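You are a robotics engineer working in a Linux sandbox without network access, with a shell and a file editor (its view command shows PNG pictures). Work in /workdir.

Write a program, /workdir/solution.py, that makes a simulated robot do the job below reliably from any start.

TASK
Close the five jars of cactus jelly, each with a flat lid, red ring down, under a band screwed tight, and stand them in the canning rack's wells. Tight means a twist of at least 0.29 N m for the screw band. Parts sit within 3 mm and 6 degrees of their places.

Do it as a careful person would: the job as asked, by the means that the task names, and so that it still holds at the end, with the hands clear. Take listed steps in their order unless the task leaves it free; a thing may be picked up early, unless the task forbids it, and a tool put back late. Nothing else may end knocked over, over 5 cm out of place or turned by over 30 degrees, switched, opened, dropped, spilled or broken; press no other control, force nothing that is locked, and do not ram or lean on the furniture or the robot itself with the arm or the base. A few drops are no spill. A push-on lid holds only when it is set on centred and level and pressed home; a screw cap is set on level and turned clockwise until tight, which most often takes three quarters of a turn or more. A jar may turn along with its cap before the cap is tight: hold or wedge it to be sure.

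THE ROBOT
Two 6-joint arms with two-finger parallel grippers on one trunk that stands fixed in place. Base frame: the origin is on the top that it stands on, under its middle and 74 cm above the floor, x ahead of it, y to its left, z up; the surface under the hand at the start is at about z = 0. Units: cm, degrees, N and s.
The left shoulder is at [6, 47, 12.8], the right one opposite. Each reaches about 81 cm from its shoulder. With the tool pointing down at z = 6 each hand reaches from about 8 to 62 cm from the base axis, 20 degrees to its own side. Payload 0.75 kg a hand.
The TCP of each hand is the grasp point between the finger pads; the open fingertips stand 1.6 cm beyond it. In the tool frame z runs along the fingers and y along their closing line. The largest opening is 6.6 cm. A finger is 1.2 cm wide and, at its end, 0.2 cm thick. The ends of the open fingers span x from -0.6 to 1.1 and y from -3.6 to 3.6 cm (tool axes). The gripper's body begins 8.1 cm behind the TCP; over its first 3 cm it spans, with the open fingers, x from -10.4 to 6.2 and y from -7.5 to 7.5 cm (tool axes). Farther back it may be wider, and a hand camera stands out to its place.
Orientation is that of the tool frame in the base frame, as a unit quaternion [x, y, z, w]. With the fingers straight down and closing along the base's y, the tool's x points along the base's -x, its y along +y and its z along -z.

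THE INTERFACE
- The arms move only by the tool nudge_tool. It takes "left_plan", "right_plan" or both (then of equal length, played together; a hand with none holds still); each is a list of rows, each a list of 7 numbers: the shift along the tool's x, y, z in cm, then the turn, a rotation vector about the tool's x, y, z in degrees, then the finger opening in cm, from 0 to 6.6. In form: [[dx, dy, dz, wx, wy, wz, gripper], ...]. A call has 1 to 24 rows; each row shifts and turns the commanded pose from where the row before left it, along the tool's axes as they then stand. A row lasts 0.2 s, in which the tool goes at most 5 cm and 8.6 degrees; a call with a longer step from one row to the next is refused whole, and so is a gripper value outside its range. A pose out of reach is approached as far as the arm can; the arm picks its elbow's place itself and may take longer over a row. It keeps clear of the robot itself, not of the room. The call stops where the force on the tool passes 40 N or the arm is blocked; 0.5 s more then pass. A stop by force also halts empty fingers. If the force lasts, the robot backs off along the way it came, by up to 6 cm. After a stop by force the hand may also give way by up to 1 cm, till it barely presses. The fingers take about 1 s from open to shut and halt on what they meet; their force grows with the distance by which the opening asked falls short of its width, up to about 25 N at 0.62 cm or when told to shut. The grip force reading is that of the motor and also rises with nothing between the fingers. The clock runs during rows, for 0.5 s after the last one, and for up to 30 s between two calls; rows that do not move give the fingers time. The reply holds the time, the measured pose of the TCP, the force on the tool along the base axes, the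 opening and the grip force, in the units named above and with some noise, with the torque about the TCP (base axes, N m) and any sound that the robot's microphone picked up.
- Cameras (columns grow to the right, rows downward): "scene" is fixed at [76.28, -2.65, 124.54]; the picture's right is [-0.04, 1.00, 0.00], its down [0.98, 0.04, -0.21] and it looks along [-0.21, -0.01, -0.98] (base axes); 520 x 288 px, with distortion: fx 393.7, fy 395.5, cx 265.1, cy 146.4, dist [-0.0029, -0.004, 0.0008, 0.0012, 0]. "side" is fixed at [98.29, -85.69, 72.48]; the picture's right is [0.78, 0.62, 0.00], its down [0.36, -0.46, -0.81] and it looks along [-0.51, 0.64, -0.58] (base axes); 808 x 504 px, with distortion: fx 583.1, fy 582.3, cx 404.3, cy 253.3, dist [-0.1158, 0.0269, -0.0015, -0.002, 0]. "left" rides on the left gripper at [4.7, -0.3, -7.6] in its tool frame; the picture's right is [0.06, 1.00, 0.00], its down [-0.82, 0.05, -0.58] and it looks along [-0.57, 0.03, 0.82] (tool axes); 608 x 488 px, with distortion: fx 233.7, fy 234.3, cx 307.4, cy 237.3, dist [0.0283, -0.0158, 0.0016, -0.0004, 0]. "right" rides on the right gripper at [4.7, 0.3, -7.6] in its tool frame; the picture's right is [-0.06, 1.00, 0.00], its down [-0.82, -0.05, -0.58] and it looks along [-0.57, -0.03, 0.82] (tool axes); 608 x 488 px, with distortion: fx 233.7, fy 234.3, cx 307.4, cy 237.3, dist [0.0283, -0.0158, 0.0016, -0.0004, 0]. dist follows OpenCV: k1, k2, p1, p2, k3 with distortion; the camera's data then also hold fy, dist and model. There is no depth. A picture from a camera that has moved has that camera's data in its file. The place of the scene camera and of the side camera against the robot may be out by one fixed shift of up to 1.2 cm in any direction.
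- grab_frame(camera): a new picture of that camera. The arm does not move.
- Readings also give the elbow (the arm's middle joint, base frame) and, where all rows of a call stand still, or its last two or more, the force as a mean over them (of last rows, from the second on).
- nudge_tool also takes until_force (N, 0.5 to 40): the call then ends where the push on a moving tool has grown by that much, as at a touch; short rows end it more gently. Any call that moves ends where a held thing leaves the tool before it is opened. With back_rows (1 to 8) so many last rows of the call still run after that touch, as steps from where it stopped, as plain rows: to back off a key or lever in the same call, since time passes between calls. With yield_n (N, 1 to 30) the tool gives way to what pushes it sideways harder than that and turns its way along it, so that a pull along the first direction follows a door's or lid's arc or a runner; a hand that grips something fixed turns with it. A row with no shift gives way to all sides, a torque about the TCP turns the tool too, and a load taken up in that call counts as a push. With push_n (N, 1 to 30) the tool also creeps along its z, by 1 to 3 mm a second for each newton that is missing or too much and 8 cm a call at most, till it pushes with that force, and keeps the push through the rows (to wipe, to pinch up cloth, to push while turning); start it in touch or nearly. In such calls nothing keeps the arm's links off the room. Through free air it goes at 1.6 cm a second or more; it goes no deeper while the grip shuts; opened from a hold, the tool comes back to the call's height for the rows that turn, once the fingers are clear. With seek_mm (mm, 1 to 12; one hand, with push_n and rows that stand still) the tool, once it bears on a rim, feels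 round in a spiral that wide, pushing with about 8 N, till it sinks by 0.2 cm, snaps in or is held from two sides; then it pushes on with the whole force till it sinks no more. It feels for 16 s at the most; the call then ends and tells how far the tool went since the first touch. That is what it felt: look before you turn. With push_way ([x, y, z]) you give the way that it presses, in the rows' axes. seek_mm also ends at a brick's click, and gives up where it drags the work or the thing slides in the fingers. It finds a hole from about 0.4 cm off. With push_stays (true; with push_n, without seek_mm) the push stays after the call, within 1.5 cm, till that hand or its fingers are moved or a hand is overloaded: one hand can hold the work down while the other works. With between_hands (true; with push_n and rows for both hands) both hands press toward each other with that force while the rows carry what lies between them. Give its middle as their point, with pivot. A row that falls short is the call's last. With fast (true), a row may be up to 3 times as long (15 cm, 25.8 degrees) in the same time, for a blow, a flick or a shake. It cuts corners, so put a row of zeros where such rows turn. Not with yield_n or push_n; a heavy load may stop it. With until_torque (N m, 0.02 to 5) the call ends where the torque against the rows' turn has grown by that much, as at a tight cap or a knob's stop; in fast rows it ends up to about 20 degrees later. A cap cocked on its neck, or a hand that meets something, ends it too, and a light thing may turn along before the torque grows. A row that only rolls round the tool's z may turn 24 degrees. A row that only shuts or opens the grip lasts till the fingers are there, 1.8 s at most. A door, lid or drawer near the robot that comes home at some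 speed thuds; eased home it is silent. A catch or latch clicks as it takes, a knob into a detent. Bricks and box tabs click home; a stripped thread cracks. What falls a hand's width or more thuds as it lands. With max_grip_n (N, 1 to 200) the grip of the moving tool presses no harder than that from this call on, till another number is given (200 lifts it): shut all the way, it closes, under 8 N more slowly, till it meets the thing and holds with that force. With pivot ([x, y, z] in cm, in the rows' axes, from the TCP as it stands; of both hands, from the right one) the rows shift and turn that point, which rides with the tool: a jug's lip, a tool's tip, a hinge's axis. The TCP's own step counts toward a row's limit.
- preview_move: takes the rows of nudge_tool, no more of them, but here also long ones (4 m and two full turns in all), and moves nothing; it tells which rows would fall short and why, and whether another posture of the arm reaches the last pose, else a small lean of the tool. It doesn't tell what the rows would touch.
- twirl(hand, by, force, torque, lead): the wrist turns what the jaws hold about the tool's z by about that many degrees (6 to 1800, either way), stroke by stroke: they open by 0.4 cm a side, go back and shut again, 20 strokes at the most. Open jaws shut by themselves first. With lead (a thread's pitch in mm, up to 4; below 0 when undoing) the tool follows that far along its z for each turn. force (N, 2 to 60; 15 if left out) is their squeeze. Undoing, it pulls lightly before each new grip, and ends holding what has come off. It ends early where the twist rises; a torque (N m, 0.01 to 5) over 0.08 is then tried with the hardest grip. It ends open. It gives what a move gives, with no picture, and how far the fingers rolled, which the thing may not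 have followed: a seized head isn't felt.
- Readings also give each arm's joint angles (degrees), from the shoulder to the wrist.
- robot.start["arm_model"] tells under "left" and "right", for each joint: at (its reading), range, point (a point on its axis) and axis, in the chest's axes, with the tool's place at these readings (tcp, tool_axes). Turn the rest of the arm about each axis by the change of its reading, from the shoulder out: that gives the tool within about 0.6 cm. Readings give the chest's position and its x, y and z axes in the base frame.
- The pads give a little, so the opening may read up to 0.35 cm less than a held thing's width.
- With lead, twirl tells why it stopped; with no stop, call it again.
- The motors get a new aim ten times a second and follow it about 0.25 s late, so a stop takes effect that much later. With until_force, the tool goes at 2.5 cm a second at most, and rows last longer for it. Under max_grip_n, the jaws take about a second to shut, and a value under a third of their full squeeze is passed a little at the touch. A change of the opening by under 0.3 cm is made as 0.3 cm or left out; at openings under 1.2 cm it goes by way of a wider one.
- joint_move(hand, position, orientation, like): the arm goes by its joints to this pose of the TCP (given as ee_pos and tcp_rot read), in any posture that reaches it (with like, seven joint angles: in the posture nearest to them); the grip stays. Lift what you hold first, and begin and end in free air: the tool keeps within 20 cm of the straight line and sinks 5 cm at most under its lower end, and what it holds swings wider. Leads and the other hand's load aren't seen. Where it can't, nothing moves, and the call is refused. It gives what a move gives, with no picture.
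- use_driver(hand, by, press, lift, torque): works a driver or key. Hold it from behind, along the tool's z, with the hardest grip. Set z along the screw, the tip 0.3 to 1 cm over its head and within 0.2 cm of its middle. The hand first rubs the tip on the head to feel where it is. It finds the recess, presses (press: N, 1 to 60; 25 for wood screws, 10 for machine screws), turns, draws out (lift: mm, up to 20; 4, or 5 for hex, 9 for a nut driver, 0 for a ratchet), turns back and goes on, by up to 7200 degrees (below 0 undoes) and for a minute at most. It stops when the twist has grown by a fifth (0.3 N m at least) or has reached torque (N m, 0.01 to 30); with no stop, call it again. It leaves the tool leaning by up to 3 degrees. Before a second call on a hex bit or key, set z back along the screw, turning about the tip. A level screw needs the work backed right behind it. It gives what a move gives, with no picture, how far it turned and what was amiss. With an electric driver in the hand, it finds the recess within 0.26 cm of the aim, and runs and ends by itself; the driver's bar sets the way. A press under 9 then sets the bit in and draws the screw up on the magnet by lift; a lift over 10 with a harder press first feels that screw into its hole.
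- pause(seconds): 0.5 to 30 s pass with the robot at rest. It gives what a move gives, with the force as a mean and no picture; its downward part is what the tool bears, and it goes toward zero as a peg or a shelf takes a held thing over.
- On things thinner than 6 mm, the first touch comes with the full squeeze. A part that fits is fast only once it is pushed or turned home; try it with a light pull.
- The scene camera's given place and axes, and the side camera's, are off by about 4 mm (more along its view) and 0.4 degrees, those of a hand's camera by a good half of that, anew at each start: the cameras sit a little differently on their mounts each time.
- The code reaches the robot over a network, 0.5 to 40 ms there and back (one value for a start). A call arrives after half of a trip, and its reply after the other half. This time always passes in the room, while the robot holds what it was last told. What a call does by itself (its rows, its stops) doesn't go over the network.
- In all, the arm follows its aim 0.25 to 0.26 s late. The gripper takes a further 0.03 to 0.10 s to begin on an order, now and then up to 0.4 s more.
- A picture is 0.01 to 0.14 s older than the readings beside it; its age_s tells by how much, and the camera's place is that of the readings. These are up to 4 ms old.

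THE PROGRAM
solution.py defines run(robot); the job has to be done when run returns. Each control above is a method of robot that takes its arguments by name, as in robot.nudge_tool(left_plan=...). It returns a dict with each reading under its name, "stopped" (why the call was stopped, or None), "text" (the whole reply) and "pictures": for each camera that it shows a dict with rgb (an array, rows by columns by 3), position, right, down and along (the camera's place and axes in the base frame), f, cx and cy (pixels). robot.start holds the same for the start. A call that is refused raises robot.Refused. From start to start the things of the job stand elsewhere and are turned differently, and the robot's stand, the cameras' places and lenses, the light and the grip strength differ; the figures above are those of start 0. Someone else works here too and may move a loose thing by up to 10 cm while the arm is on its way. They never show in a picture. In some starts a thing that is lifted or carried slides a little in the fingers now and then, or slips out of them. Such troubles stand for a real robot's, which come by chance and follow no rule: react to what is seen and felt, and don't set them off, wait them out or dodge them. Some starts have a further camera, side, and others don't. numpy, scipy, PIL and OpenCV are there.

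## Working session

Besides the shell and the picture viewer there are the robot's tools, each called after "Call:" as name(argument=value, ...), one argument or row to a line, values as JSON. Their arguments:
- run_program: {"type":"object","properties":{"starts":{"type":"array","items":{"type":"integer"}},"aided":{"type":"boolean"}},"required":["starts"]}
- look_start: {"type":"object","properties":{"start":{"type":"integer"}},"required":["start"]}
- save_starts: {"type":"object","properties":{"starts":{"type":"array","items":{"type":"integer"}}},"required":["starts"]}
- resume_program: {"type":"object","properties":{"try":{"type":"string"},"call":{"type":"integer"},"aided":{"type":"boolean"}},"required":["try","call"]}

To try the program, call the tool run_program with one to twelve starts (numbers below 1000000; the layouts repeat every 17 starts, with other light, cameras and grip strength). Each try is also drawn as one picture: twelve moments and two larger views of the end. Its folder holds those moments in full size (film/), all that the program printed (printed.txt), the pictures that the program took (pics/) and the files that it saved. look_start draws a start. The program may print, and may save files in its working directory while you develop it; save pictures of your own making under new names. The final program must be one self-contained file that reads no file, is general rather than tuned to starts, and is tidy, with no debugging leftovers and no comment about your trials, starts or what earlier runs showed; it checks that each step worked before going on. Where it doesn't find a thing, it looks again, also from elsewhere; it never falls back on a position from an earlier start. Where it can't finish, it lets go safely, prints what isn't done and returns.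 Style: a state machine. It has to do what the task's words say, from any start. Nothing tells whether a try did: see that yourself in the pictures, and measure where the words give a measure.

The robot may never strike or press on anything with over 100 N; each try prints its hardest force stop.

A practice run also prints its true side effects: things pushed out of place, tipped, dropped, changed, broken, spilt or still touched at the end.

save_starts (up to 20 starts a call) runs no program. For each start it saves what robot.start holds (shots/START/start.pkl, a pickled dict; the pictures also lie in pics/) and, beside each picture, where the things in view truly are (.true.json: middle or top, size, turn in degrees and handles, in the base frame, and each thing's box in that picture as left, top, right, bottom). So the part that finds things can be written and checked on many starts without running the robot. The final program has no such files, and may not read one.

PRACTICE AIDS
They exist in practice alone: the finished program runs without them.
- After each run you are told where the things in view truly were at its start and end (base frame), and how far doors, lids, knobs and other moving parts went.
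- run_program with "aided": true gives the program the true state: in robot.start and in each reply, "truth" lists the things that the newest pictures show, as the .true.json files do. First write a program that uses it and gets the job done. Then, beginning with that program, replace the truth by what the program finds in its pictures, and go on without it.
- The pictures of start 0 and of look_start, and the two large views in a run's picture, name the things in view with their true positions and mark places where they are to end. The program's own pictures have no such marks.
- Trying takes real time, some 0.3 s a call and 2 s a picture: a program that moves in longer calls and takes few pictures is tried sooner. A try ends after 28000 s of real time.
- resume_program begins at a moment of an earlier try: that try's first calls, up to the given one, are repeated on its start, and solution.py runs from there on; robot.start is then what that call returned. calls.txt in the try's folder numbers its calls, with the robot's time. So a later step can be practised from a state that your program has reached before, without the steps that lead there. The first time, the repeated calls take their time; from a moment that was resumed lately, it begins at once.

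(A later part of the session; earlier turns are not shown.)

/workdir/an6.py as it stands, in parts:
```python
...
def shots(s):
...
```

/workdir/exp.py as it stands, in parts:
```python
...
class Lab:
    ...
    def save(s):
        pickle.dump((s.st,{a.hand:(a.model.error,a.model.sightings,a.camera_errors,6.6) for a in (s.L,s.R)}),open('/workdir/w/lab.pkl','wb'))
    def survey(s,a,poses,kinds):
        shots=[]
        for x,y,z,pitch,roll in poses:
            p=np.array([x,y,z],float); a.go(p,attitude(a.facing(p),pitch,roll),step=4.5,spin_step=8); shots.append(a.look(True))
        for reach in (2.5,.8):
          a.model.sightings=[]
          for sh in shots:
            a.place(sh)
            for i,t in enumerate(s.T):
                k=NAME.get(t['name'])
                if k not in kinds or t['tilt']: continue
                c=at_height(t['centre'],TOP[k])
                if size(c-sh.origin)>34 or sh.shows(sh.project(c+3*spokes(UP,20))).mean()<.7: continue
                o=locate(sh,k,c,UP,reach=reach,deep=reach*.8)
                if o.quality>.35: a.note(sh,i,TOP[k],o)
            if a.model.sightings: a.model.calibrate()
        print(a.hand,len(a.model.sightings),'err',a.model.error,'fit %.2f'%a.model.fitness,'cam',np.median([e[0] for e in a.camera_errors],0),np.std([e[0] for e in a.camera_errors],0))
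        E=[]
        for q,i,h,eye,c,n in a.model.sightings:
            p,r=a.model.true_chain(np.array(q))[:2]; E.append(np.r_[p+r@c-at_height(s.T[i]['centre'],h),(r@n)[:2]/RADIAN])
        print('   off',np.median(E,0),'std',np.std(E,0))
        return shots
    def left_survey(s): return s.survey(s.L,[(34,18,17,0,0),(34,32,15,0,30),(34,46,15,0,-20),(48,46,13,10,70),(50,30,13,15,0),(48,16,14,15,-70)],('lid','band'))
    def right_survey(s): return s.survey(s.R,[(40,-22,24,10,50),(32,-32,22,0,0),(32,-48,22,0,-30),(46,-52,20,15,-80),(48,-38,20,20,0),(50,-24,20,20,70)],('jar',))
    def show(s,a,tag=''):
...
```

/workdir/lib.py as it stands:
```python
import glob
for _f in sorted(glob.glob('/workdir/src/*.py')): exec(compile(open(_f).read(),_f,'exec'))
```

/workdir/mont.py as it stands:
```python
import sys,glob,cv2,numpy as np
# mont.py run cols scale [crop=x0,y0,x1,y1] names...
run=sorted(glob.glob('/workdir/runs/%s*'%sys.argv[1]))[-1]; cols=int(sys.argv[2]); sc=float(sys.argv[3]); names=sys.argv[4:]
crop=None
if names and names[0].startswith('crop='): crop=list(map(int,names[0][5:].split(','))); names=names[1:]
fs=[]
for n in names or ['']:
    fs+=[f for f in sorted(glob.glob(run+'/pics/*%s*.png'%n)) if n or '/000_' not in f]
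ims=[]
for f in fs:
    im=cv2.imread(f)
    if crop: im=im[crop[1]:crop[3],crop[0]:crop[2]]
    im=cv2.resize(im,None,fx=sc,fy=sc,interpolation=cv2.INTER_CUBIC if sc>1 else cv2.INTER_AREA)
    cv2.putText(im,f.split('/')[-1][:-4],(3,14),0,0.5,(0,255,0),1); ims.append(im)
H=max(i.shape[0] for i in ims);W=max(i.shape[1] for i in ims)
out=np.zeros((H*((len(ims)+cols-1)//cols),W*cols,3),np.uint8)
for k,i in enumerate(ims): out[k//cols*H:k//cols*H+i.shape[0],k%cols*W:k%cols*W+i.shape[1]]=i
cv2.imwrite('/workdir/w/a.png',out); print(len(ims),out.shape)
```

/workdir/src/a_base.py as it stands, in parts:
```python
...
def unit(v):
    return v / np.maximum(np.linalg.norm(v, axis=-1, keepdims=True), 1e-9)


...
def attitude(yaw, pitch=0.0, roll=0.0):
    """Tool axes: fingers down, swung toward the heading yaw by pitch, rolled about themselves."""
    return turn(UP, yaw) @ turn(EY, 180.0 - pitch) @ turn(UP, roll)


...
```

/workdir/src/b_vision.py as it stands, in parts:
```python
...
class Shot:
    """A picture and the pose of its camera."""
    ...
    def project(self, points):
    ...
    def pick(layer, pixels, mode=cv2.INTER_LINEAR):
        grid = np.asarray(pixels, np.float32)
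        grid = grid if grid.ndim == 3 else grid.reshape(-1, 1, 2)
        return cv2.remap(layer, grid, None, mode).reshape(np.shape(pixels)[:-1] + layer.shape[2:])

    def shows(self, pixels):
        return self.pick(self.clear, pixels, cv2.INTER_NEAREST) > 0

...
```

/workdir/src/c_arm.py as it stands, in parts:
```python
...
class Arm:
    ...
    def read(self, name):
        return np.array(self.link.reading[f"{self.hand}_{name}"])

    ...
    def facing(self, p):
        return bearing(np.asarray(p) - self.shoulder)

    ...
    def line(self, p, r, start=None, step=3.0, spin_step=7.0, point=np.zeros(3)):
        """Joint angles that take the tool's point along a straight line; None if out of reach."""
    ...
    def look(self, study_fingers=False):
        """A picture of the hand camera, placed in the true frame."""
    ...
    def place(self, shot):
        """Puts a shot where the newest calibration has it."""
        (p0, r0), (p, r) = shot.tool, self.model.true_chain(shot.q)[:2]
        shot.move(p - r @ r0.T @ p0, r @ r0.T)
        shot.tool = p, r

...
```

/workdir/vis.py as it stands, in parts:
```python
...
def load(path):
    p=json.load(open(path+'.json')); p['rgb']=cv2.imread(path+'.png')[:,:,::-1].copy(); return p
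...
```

Call:
run_program(
  starts=[0,1],
  aided=true,
)

```text
start 0: the program ran to its end; ended at 29 s after 24 calls; force stops 0; side effects: none; picture: runs/009_start0/film.png
truly, at the start (base frame, cm): canning rack middle [45.5, -4.0, 1.9], turned 92.0 degrees; jelly jar middle [60.8, -47.2, 5.8], turned -63.0 degrees; flat lid middle [59.2, 17.0, 2.4], turned 89.0 degrees; jelly jar middle [55.9, -27.6, 5.8], turned 163.0 degrees; flat lid middle [59.3, 27.4, 2.4], turned 89.0 degrees; jelly jar middle [45.8, -31.3, 5.8], turned 0.0 degrees; flat lid middle [59.4, 37.8, 2.4], turned 89.0 degrees; jelly jar middle [32.1, -56.2, 3.4], turned 2.0 degrees; flat lid middle [59.5, 48.2, 2.4], turned 89.0 degrees; jelly jar middle [35.0, -34.8, 5.8], turned -8.0 degrees; flat lid middle [48.2, 22.3, 2.4], turned 89.0 degrees; screw band middle [37.2, 17.2, 1.8], turned 89.0 degrees; screw band middle [35.6, 28.2, 1.8], turned -80.0 degrees; screw band middle [37.4, 38.0, 1.8], turned 89.0 degrees; screw band middle [32.9, 51.1, 1.5], turned 91.0 degrees; screw band middle [48.4, 44.2, 1.8], turned 45.0 degrees
truly, at the end (base frame, cm): canning rack middle [45.5, -4.0, 1.9], turned 92.0 degrees; jelly jar middle [60.8, -47.2, 5.8], turned -63.0 degrees; flat lid middle [59.2, 17.0, 2.4], turned 89.0 degrees; jelly jar middle [55.9, -27.6, 5.8], turned 163.0 degrees; flat lid middle [59.3, 27.4, 2.4], turned 89.0 degrees; jelly jar middle [45.8, -31.3, 5.8], turned 0.0 degrees; flat lid middle [59.4, 37.8, 2.4], turned 89.0 degrees; jelly jar middle [32.1, -56.2, 3.4], turned 2.0 degrees; flat lid middle [59.5, 48.2, 2.4], turned 89.0 degrees; jelly jar middle [35.0, -34.8, 5.8], turned -8.0 degrees; flat lid middle [48.2, 22.3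, 2.4], turned 89.0 degrees; screw band middle [37.2, 17.2, 1.8], turned 89.0 degrees; screw band middle [35.6, 28.2, 1.8], turned -80.0 degrees; screw band middle [37.4, 38.0, 1.8], turned 89.0 degrees; screw band middle [32.9, 51.1, 1.5], turned 91.0 degrees; screw band middle [48.4, 44.2, 1.8], turned 45.0 degrees
left 20 err [-0.01  0.63 -0.29 -0.25 -0.35 -0.16  0.    0.    0.26  0.07  0.1  -0.14  0.07  0.1   0.  ] fit 0.96 cam [-0.12 -0.11  0.3 ] [0.   0.   0.01]
   off [ 0.17  0.18 -0.01 -0.55 -0.05] std [0.18 0.16 0.23 1.21 1.88]
right 10 err [ 0.03 -0.39 -0.31 -2.42 -0.51  2.36  0.   -0.   -0.1   0.22 -0.09  0.1   0.21 -0.09  0.04] fit 1.22 cam [-0.08  0.02  0.33] [0.   0.   0.01]
   off [ 0.29 -0.86 -0.09  0.05 -0.22] std [0.48 0.26 0.43 2.68 2.61]
31.610136032104492 24

start 1: the program ran to its end; ended at 28 s after 24 calls; force stops 0; side effects: none; picture: runs/009_start1/film.png
truly, at the start (base frame, cm): canning rack middle [51.0, -10.0, 1.9], turned 90.0 degrees; jelly jar middle [47.8, -53.2, 5.8], turned 123.0 degrees; flat lid middle [63.2, 10.9, 2.4], turned 89.0 degrees; jelly jar middle [63.3, -47.1, 5.8], turned 151.0 degrees; flat lid middle [63.4, 21.3, 2.4], turned 89.0 degrees; jelly jar middle [51.7, -39.6, 5.8], turned 93.0 degrees; flat lid middle [63.6, 31.7, 2.4], turned 89.0 degrees; jelly jar middle [37.9, -53.9, 5.8], turned -5.0 degrees; flat lid middle [63.8, 42.1, 2.4], turned 89.0 degrees; jelly jar middle [36.1, -38.5, 5.8], turned 103.0 degrees; flat lid middle [52.3, 16.4, 2.4], turned 89.0 degrees; screw band middle [39.3, 8.8, 1.8], turned 162.0 degrees; screw band middle [36.3, 21.0, 1.8], turned -144.0 degrees; screw band middle [41.6, 32.2, 1.8], turned 89.0 degrees; screw band middle [42.0, 47.5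, 1.7], turned -160.0 degrees; screw band middle [52.7, 37.2, 1.8], turned 89.0 degrees
truly, at the end (base frame, cm): canning rack middle [51.0, -10.0, 1.9], turned 90.0 degrees; jelly jar middle [47.8, -53.2, 5.8], turned 123.0 degrees; flat lid middle [63.2, 10.9, 2.4], turned 89.0 degrees; jelly jar middle [63.3, -47.1, 5.8], turned 151.0 degrees; flat lid middle [63.4, 21.3, 2.4], turned 89.0 degrees; jelly jar middle [51.7, -39.6, 5.8], turned 93.0 degrees; flat lid middle [63.6, 31.7, 2.4], turned 89.0 degrees; jelly jar middle [37.9, -53.9, 5.8], turned -5.0 degrees; flat lid middle [63.8, 42.1, 2.4], turned 89.0 degrees; jelly jar middle [36.1, -38.5, 5.8], turned 103.0 degrees; flat lid middle [52.3, 16.4, 2.4], turned 89.0 degrees; screw band middle [39.3, 8.8, 1.8], turned 162.0 degrees; screw band middle [36.3, 21.0, 1.8], turned -144.0 degrees; screw band middle [41.6, 32.2, 1.8], turned 89.0 degrees; screw band middle [42.0, 47.5, 1.7], turned -160.0 degrees; screw band middle [52.7, 37.2, 1.8], turned 89.0 degrees
left 7 err [ 0.    0.29 -0.36 -2.13  0.07  0.29 -0.    0.    0.15  0.08 -0.05 -0.06  0.07  0.02 -0.01] fit 1.54 cam [ 0.34  0.18 -0.09] [0.   0.   0.01]
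   off [-0.2   1.1  -0.11  2.39 -0.17] std [0.54 0.74 0.95 2.01 3.7 ]
right 8 err [-0.   -0.12 -0.34 -1.31  1.01 -1.26  0.    0.    0.01  0.09  0.14  0.06  0.19  0.02 -0.02] fit 1.28 cam [ 0.25  0.05 -0.36] [0.   0.01 0.02]
   off [-0.01 -0.23 -0.06  0.28 -0.4 ] std [0.18 0.24 0.25 2.14 1.96]
28.859322547912598 24
```

```bash
cd /workdir && python mont.py 009_start1 4 0.75
```

```text
12 (1098, 1824, 3)
```

View /workdir/w/a.png

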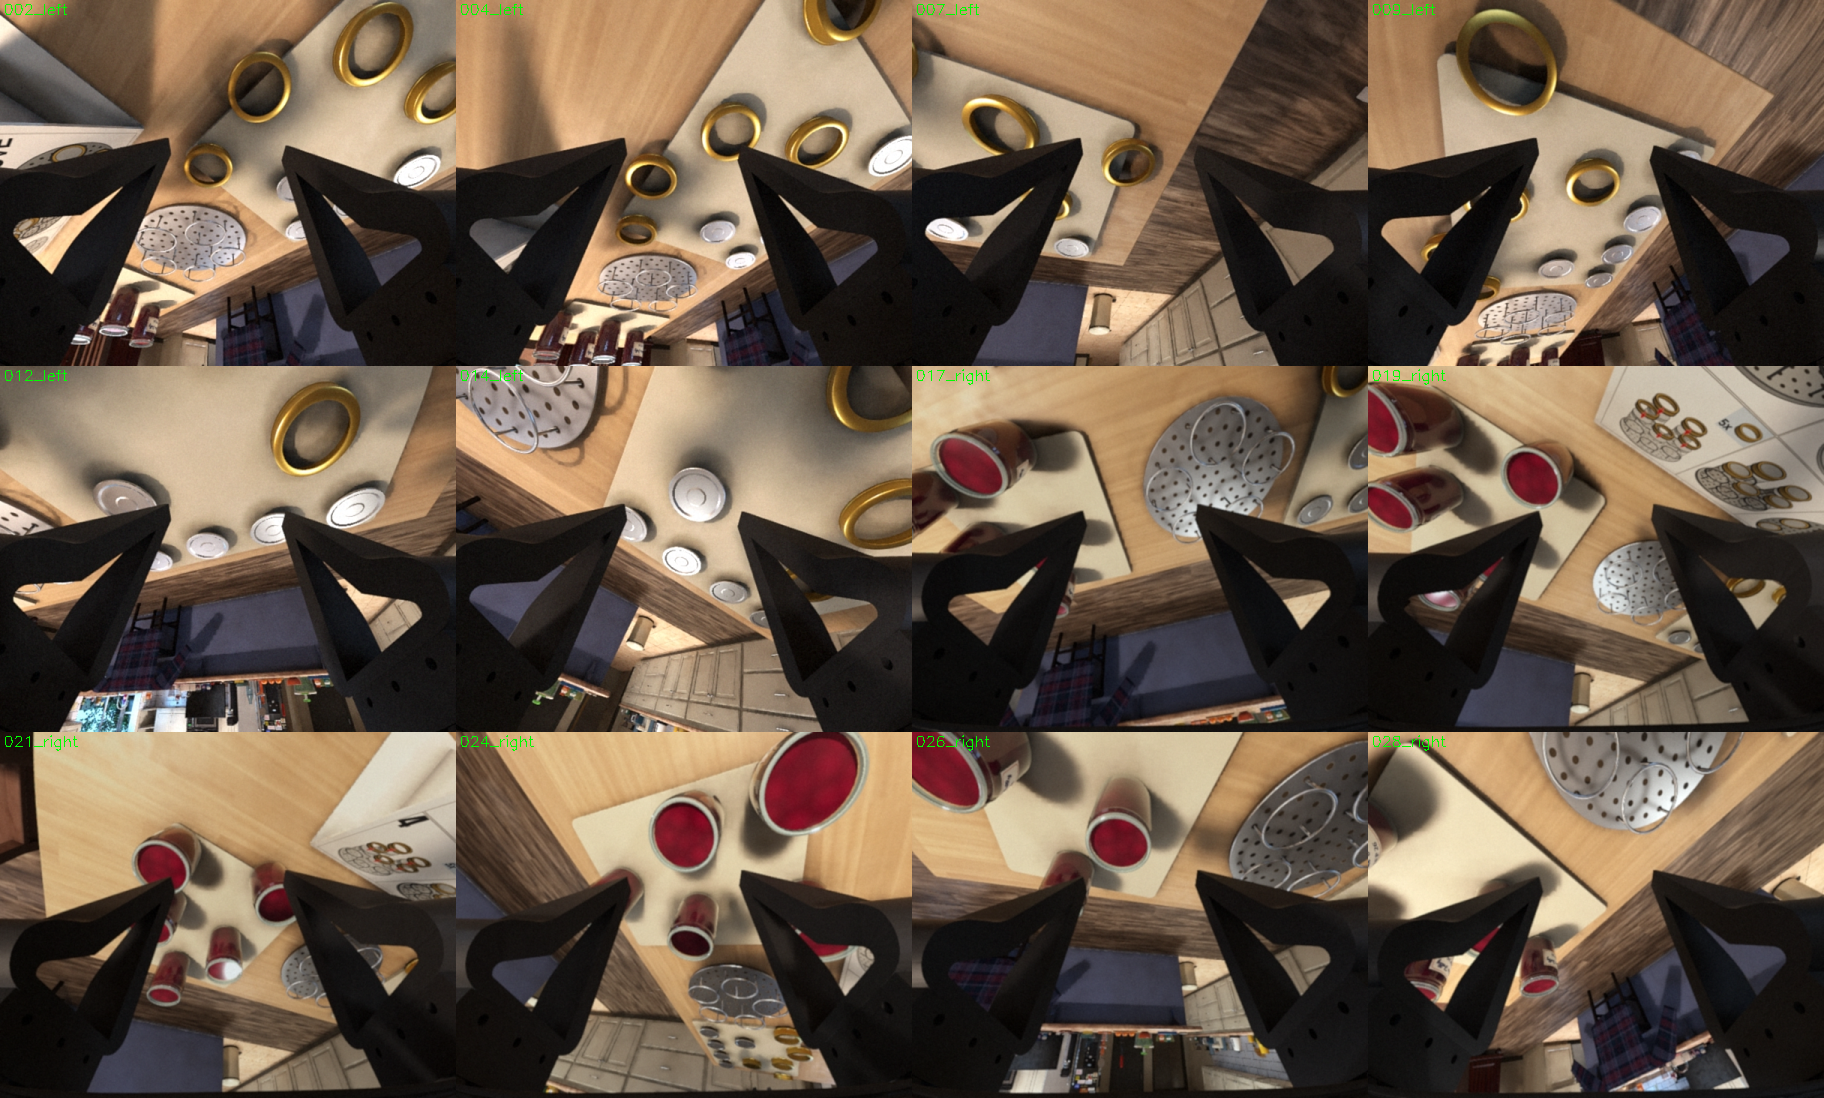

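```bash
cd /workdir && python - <<'EOF'
s=open('exp.py').read()
s=s.replace('''        for x,y,z,pitch,roll in poses:
            p=np.array([x,y,z],float); a.go(p,attitude(a.facing(p),pitch,roll),step=4.5,spin_step=8); shots.append(a.look(True))
''','''        for x,y,z,dist,pitch,roll,yaw in poses:
            c=np.array([x,y,z],float); r=attitude(a.facing(c)+yaw,pitch,roll); p=c-r@[4.7-.14*dist,0,.99*dist-7.6]
            if a.line(p,r) is None: print('no reach',c,p); continue
            a.go(p,r,step=4.5,spin_step=8); shots.append(a.look(True))
''')
s=s.replace("[(34,18,17,0,0),(34,32,15,0,30),(34,46,15,0,-20),(48,46,13,10,70),(50,30,13,15,0),(48,16,14,15,-70)]","[(40,25,2,28,0,0,0),(42,40,2,26,0,60,0),(48,35,2,24,0,130,0),(48,30,2,24,10,60,0),(56,32,2,26,25,0,0),(48,30,2,24,15,-60,0),(45,35,2,24,0,-130,0),(42,30,2,22,20,-60,40),(45,28,2,22,25,0,-30)]")
s=s.replace("[(40,-22,24,10,50),(32,-32,22,0,0),(32,-48,22,0,-30),(46,-52,20,15,-80),(48,-38,20,20,0),(50,-24,20,20,70)]","[(42,-36,10,26,5,0,0),(45,-42,10,24,5,-60,0),(48,-40,10,22,5,-130,0),(50,-36,10,24,15,-60,0),(56,-38,10,26,35,0,0),(50,-36,10,24,15,60,0),(46,-40,10,22,5,130,0),(48,-38,10,22,25,50,-30),(48,-38,10,22,30,0,30)]")
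s=s.replace("        for reach in (2.5,.8):","""        pickle.dump([(x.q,x.image.astype(np.uint8),x.clear,x.origin,x.axes,x.tool,x.focal,x.middle,x.dist) for x in shots],open('shots_%s.pkl'%a.hand,'wb'))
        for reach in (2.5,.8):""")
open('exp.py','w').write(s)
EOF
cat > solution.py <<'EOF'
import sys; sys.path.insert(0,'/workdir')
from exp import *
def run(robot):
    b=Lab(robot); t=time.time()
    b.left_survey(); b.right_survey(); print(time.time()-t, b.link.count)
    if abs(b.T[0]['centre'][0]-45.5)<.01: b.save()
EOF
```

```text
(no output)
```

Call:
run_program(
  starts=[0,1,8],
  aided=true,
)

```text
start 0: the program ran to its end; ended at 51 s after 36 calls; force stops 0; side effects: none; picture: runs/010_start0/film.png
truly, at the start (base frame, cm): canning rack middle [45.5, -4.0, 1.9], turned 92.0 degrees; jelly jar middle [60.8, -47.2, 5.8], turned -63.0 degrees; flat lid middle [59.2, 17.0, 2.4], turned 89.0 degrees; jelly jar middle [55.9, -27.6, 5.8], turned 163.0 degrees; flat lid middle [59.3, 27.4, 2.4], turned 89.0 degrees; jelly jar middle [45.8, -31.3, 5.8], turned 0.0 degrees; flat lid middle [59.4, 37.8, 2.4], turned 89.0 degrees; jelly jar middle [32.1, -56.2, 3.4], turned 2.0 degrees; flat lid middle [59.5, 48.2, 2.4], turned 89.0 degrees; jelly jar middle [35.0, -34.8, 5.8], turned -8.0 degrees; flat lid middle [48.2, 22.3, 2.4], turned 89.0 degrees; screw band middle [37.2, 17.2, 1.8], turned 89.0 degrees; screw band middle [35.6, 28.2, 1.8], turned -80.0 degrees; screw band middle [37.4, 38.0, 1.8], turned 89.0 degrees; screw band middle [32.9, 51.1, 1.5], turned 91.0 degrees; screw band middle [48.4, 44.2, 1.8], turned 45.0 degrees
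truly, at the end (base frame, cm): canning rack middle [45.5, -4.0, 1.9], turned 92.0 degrees; jelly jar middle [60.8, -47.2, 5.8], turned -63.0 degrees; flat lid middle [59.2, 17.0, 2.4], turned 89.0 degrees; jelly jar middle [55.9, -27.6, 5.8], turned 163.0 degrees; flat lid middle [59.3, 27.4, 2.4], turned 89.0 degrees; jelly jar middle [45.8, -31.3, 5.8], turned 0.0 degrees; flat lid middle [59.4, 37.8, 2.4], turned 89.0 degrees; jelly jar middle [32.1, -56.2, 3.4], turned 2.0 degrees; flat lid middle [59.5, 48.2, 2.4], turned 89.0 degrees; jelly jar middle [35.0, -34.8, 5.8], turned -8.0 degrees; flat lid middle [48.2, 22.3, 2.4], turned 89.0 degrees; screw band middle [37.2, 17.2, 1.8], turned 89.0 degrees; screw band middle [35.6, 28.2, 1.8], turned -80.0 degrees; screw band middle [37.4, 38.0, 1.8], turned 89.0 degrees; screw band middle [32.9, 51.1, 1.5], turned 91.0 degrees; screw band middle [48.4, 44.2, 1.8], turned 45.0 degrees
left 6 err [-0.    0.14  0.19 -1.79  2.41 -0.26  0.   -0.    0.04  0.03 -0.09 -0.02  0.17  0.12  0.  ] fit 1.27 cam [-0.12 -0.11  0.3 ] [0.   0.   0.01]
   off [-1.18  2.02 -0.16  0.25 -0.91] std [0.56 0.61 0.6  2.45 1.4 ]
right 21 err [ 0.05 -0.67  0.52 -2.27 -1.01  3.07 -0.   -0.    0.1   0.19 -0.07 -0.07  0.05 -0.45  0.05] fit 1.45 cam [-0.08  0.02  0.32] [0.   0.01 0.02]
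   off [ 0.3  -0.52 -0.38 -0.49  0.54] std [0.52 0.41 0.63 2.32 2.04]
55.22525596618652 36

start 1: the program ran to its end; ended at 51 s after 36 calls; force stops 0; side effects: none; picture: runs/010_start1/film.png
truly, at the start (base frame, cm): canning rack middle [51.0, -10.0, 1.9], turned 90.0 degrees; jelly jar middle [47.8, -53.2, 5.8], turned 123.0 degrees; flat lid middle [63.2, 10.9, 2.4], turned 89.0 degrees; jelly jar middle [63.3, -47.1, 5.8], turned 151.0 degrees; flat lid middle [63.4, 21.3, 2.4], turned 89.0 degrees; jelly jar middle [51.7, -39.6, 5.8], turned 93.0 degrees; flat lid middle [63.6, 31.7, 2.4], turned 89.0 degrees; jelly jar middle [37.9, -53.9, 5.8], turned -5.0 degrees; flat lid middle [63.8, 42.1, 2.4], turned 89.0 degrees; jelly jar middle [36.1, -38.5, 5.8], turned 103.0 degrees; flat lid middle [52.3, 16.4, 2.4], turned 89.0 degrees; screw band middle [39.3, 8.8, 1.8], turned 162.0 degrees; screw band middle [36.3, 21.0, 1.8], turned -144.0 degrees; screw band middle [41.6, 32.2, 1.8], turned 89.0 degrees; screw band middle [42.0, 47.5, 1.7], turned -160.0 degrees; screw band middle [52.7, 37.2, 1.8], turned 89.0 degrees
truly, at the end (base frame, cm): canning rack middle [51.0, -10.0, 1.9], turned 90.0 degrees; jelly jar middle [47.8, -53.2, 5.8], turned 123.0 degrees; flat lid middle [63.2, 10.9, 2.4], turned 89.0 degrees; jelly jar middle [63.3, -47.1, 5.8], turned 151.0 degrees; flat lid middle [63.4, 21.3, 2.4], turned 89.0 degrees; jelly jar middle [51.7, -39.6, 5.8], turned 93.0 degrees; flat lid middle [63.6, 31.7, 2.4], turned 89.0 degrees; jelly jar middle [37.9, -53.9, 5.8], turned -5.0 degrees; flat lid middle [63.8, 42.1, 2.4], turned 89.0 degrees; jelly jar middle [36.1, -38.5, 5.8], turned 103.0 degrees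; flat lid middle [52.3, 16.4, 2.4], turned 89.0 degrees; screw band middle [39.3, 8.8, 1.8], turned 162.0 degrees; screw band middle [36.3, 21.0, 1.8], turned -144.0 degrees; screw band middle [41.6, 32.2, 1.8], turned 89.0 degrees; screw band middle [42.0, 47.5, 1.7], turned -160.0 degrees; screw band middle [52.7, 37.2, 1.8], turned 89.0 degrees
left 12 err [ 0.03 -0.25 -0.16 -3.36 -1.11 -0.82  0.   -0.    0.3  -0.03  0.05 -0.15  0.    0.12  0.01] fit 1.58 cam [ 0.35  0.18 -0.09] [0.01 0.   0.01]
   off [0.43 1.12 0.   0.27 1.8 ] std [0.46 0.36 0.91 8.12 5.01]
right 23 err [ 0.03  0.29  0.01 -1.19  0.96 -1.13 -0.    0.    0.37  0.06  0.14 -0.15 -0.06 -0.3  -0.02] fit 1.32 cam [ 0.25  0.06 -0.35] [0.   0.   0.02]
   off [-0.14 -0.26 -0.02  0.39 -0.13] std [0.38 0.31 0.5  1.67 2.6 ]
53.420161724090576 36

start 8: the program ran to its end; ended at 53 s after 36 calls; force stops 0; side effects: none; picture: runs/010_start8/film.png
truly, at the start (base frame, cm): canning rack middle [54.5, -9.8, 1.9], turned 87.0 degrees; jelly jar middle [55.3, -52.2, 5.8], turned -106.0 degrees; flat lid middle [63.9, 11.5, 2.4], turned 90.0 degrees; jelly jar middle [57.1, -29.0, 5.8], turned 12.0 degrees; flat lid middle [63.8, 21.9, 2.4], turned 90.0 degrees; jelly jar middle [68.3, -33.8, 5.8], turned -177.0 degrees; flat lid middle [63.8, 32.3, 2.4], turned 90.0 degrees; jelly jar middle [42.1, -50.7, 5.8], turned 152.0 degrees; flat lid middle [63.7, 42.7, 2.4], turned 90.0 degrees; jelly jar middle [42.7, -33.0, 5.8], turned 167.0 degrees; flat lid middle [52.8, 16.7, 2.4], turned 90.0 degrees; screw band middle [41.9, 11.4, 1.8], turned 90.0 degrees; screw band middle [41.8, 21.8, 1.8], turned 90.0 degrees; screw band middle [41.8, 32.2, 1.8], turned 90.0 degrees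; screw band middle [39.1, 44.2, 1.8], turned -120.0 degrees; screw band middle [52.7, 37.5, 1.8], turned 90.0 degrees
truly, at the end (base frame, cm): canning rack middle [54.5, -9.8, 1.9], turned 87.0 degrees; jelly jar middle [55.3, -52.2, 5.8], turned -106.0 degrees; flat lid middle [63.9, 11.5, 2.4], turned 90.0 degrees; jelly jar middle [57.1, -29.0, 5.8], turned 12.0 degrees; flat lid middle [63.8, 21.9, 2.4], turned 90.0 degrees; jelly jar middle [68.3, -33.8, 5.8], turned -177.0 degrees; flat lid middle [63.8, 32.3, 2.4], turned 90.0 degrees; jelly jar middle [42.1, -50.7, 5.8], turned 152.0 degrees; flat lid middle [63.7, 42.7, 2.4], turned 90.0 degrees; jelly jar middle [42.7, -33.0, 5.8], turned 167.0 degrees; flat lid middle [52.8, 16.7, 2.4], turned 90.0 degrees; screw band middle [41.9, 11.4, 1.8], turned 90.0 degrees; screw band middle [41.8, 21.8, 1.8], turned 90.0 degrees; screw band middle [41.8, 32.2, 1.8], turned 90.0 degrees; screw band middle [39.1, 44.2, 1.8], turned -120.0 degrees; screw band middle [52.7, 37.5, 1.8], turned 90.0 degrees
left 37 err [-0.05  0.81 -0.82  2.03 -0.72 -0.15  0.   -0.    0.18  0.1  -0.09 -0.27  0.24 -0.01  0.  ] fit 1.23 cam [-0.22  0.39  0.12] [0.   0.   0.01]
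   off [ 0.19 -0.83 -0.1  -0.8   0.1 ] std [0.36 0.27 0.41 3.04 3.57]
right 9 err [ 0.   -0.11  0.04 -4.63 -1.82  0.02 -0.    0.    0.01 -0.26 -0.02 -0.09  0.17 -0.15  0.  ] fit 1.49 cam [ 0.39  0.03 -0.34] [0.   0.   0.01]
   off [ 0.28 -1.17 -0.12 -0.29 -1.63] std [0.7  0.35 0.37 3.13 4.92]
55.72783637046814 36
```

```bash
cd /workdir && cat > off.py <<'EOF'
from exp import *
import glob
def load_shots(run,hand):
    out=[]
    for q,im,clear,o,ax,tool,f,m,d in pickle.load(open(glob.glob(f'/workdir/runs/{run}*')[0]+f'/shots_{hand}.pkl','rb')):
        s=Shot.__new__(Shot); s.q,s.image,s.clear,s.origin,s.axes,s.tool,s.focal,s.middle,s.dist=q,im.astype(np.float32),clear,o,ax,tool,f,m,d; s.slope_cache={}; out.append(s)
    return out
class FakeLink:
    def __init__(s,st): s.reading=st
def fake_arm(start,hand):
    st=pickle.load(open(f'/workdir/shots/{start%17}/start.pkl','rb')); return Arm(FakeLink(st),hand,st)
def sheet(ims,cols,name='w/a.png'):
    H=max(i.shape[0] for i in ims);W=max(i.shape[1] for i in ims); out=np.zeros((H*((len(ims)+cols-1)//cols),W*cols,3),np.uint8)
    for k,i in enumerate(ims): out[k//cols*H:k//cols*H+i.shape[0],k%cols*W:k%cols*W+i.shape[1]]=i
    cv2.imwrite('/workdir/'+name,out[:,:,::-1])
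EOF
cat >> src/b_vision.py <<'EOF'


def ground_plan(shot, height, reach, scale=5):
    """The picture laid out on a level plane round the camera's foot: the plane's points and their pixels."""
    steps = np.arange(-reach, reach, 1 / scale)
    x, y = np.meshgrid(steps + shot.origin[0], steps + shot.origin[1], indexing="ij")
    points = np.dstack([x, y, np.full_like(x, height)])
    pixels = shot.project(points)
    pixels[unit(points - shot.origin) @ shot.axes[2] < 0.52] = -10
    return points, pixels


def round_things(shot, height, reach, most=14):
    """Where rings about as wide as a jar's mouth show, if they lie at this height."""
    points, pixels = ground_plan(shot, height, reach)
    shown = cv2.erode(shot.shows(pixels).astype(np.float32), np.ones((3, 3)))
    r, g, b = np.moveaxis(cv2.GaussianBlur(shot.pick(shot.image, pixels), (0, 0), 0.7), 2, 0)
    tensor = 0
    for layer in (90 * np.log((r + g + b) / 3 + 50), 260 * (r - b) / (r + b + 60), 150 * (r - g) / (r + g + 30)):
        tensor = tensor + (cv2.Sobel(layer, -1, 1, 0) + 1j * cv2.Sobel(layer, -1, 0, 1)) ** 2 / 64
    tensor = shown * tensor / (np.abs(tensor) + 9)
    steps = np.arange(-22, 23) / 5
    offset = steps + 1j * steps[:, None]
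    ring = np.exp(-((np.abs(offset) - 3.1) / 0.6) ** 2).astype(np.float32)
    radial = (ring * np.exp(2j * np.angle(offset))).astype(np.complex64)
    score = sum(cv2.filter2D(np.ascontiguousarray(part(tensor), np.float32), -1, part(radial).copy()) for part in (np.real, np.imag))
    score = score / (0.7 * cv2.filter2D(shown, -1, ring) + 0.3 * ring.sum())
    peaks = (score == cv2.dilate(score, np.ones((21, 21)))) & (score > 0.2)
    order = np.argsort(-score[peaks])[:most]
    return points[peaks][order], score[peaks][order]
EOF
cat > t1.py <<'EOF'
from off import *
ims=[]
for s,h,idx in ((0,'left',(0,3,4)),(1,'left',(1,2,7)),(8,'right',(0,2,4)),(0,'right',(0,5,7))):
    S=load_shots(f'010_start{s}',h); a=fake_arm(s,h)
    for i in idx:
        sh=S[i]; a.place(sh); t=time.time(); P,sc=round_things(sh,2.6 if h=='left' else 10.6,36); print(time.time()-t,end=' ')
        im=sh.image.astype(np.uint8).copy()
        for p,c in zip(P,sc):
            u=sh.project(p).astype(int); cv2.circle(im,tuple(u),2,(0,255,0),-1); cv2.putText(im,'%.2f'%c,tuple(u+[3,-3]),0,.45,(0,0,255),1)
        ims.append(im[:340])
sheet(ims,3)
EOF
python t1.py
```

```text
0.03975629806518555 0.03587913513183594 0.034514665603637695 0.032820701599121094 0.03171396255493164 0.03285717964172363 0.02984619140625 0.0292971134185791 0.029984235763549805 0.02868795394897461 0.028725624084472656 0.030000925064086914 
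```

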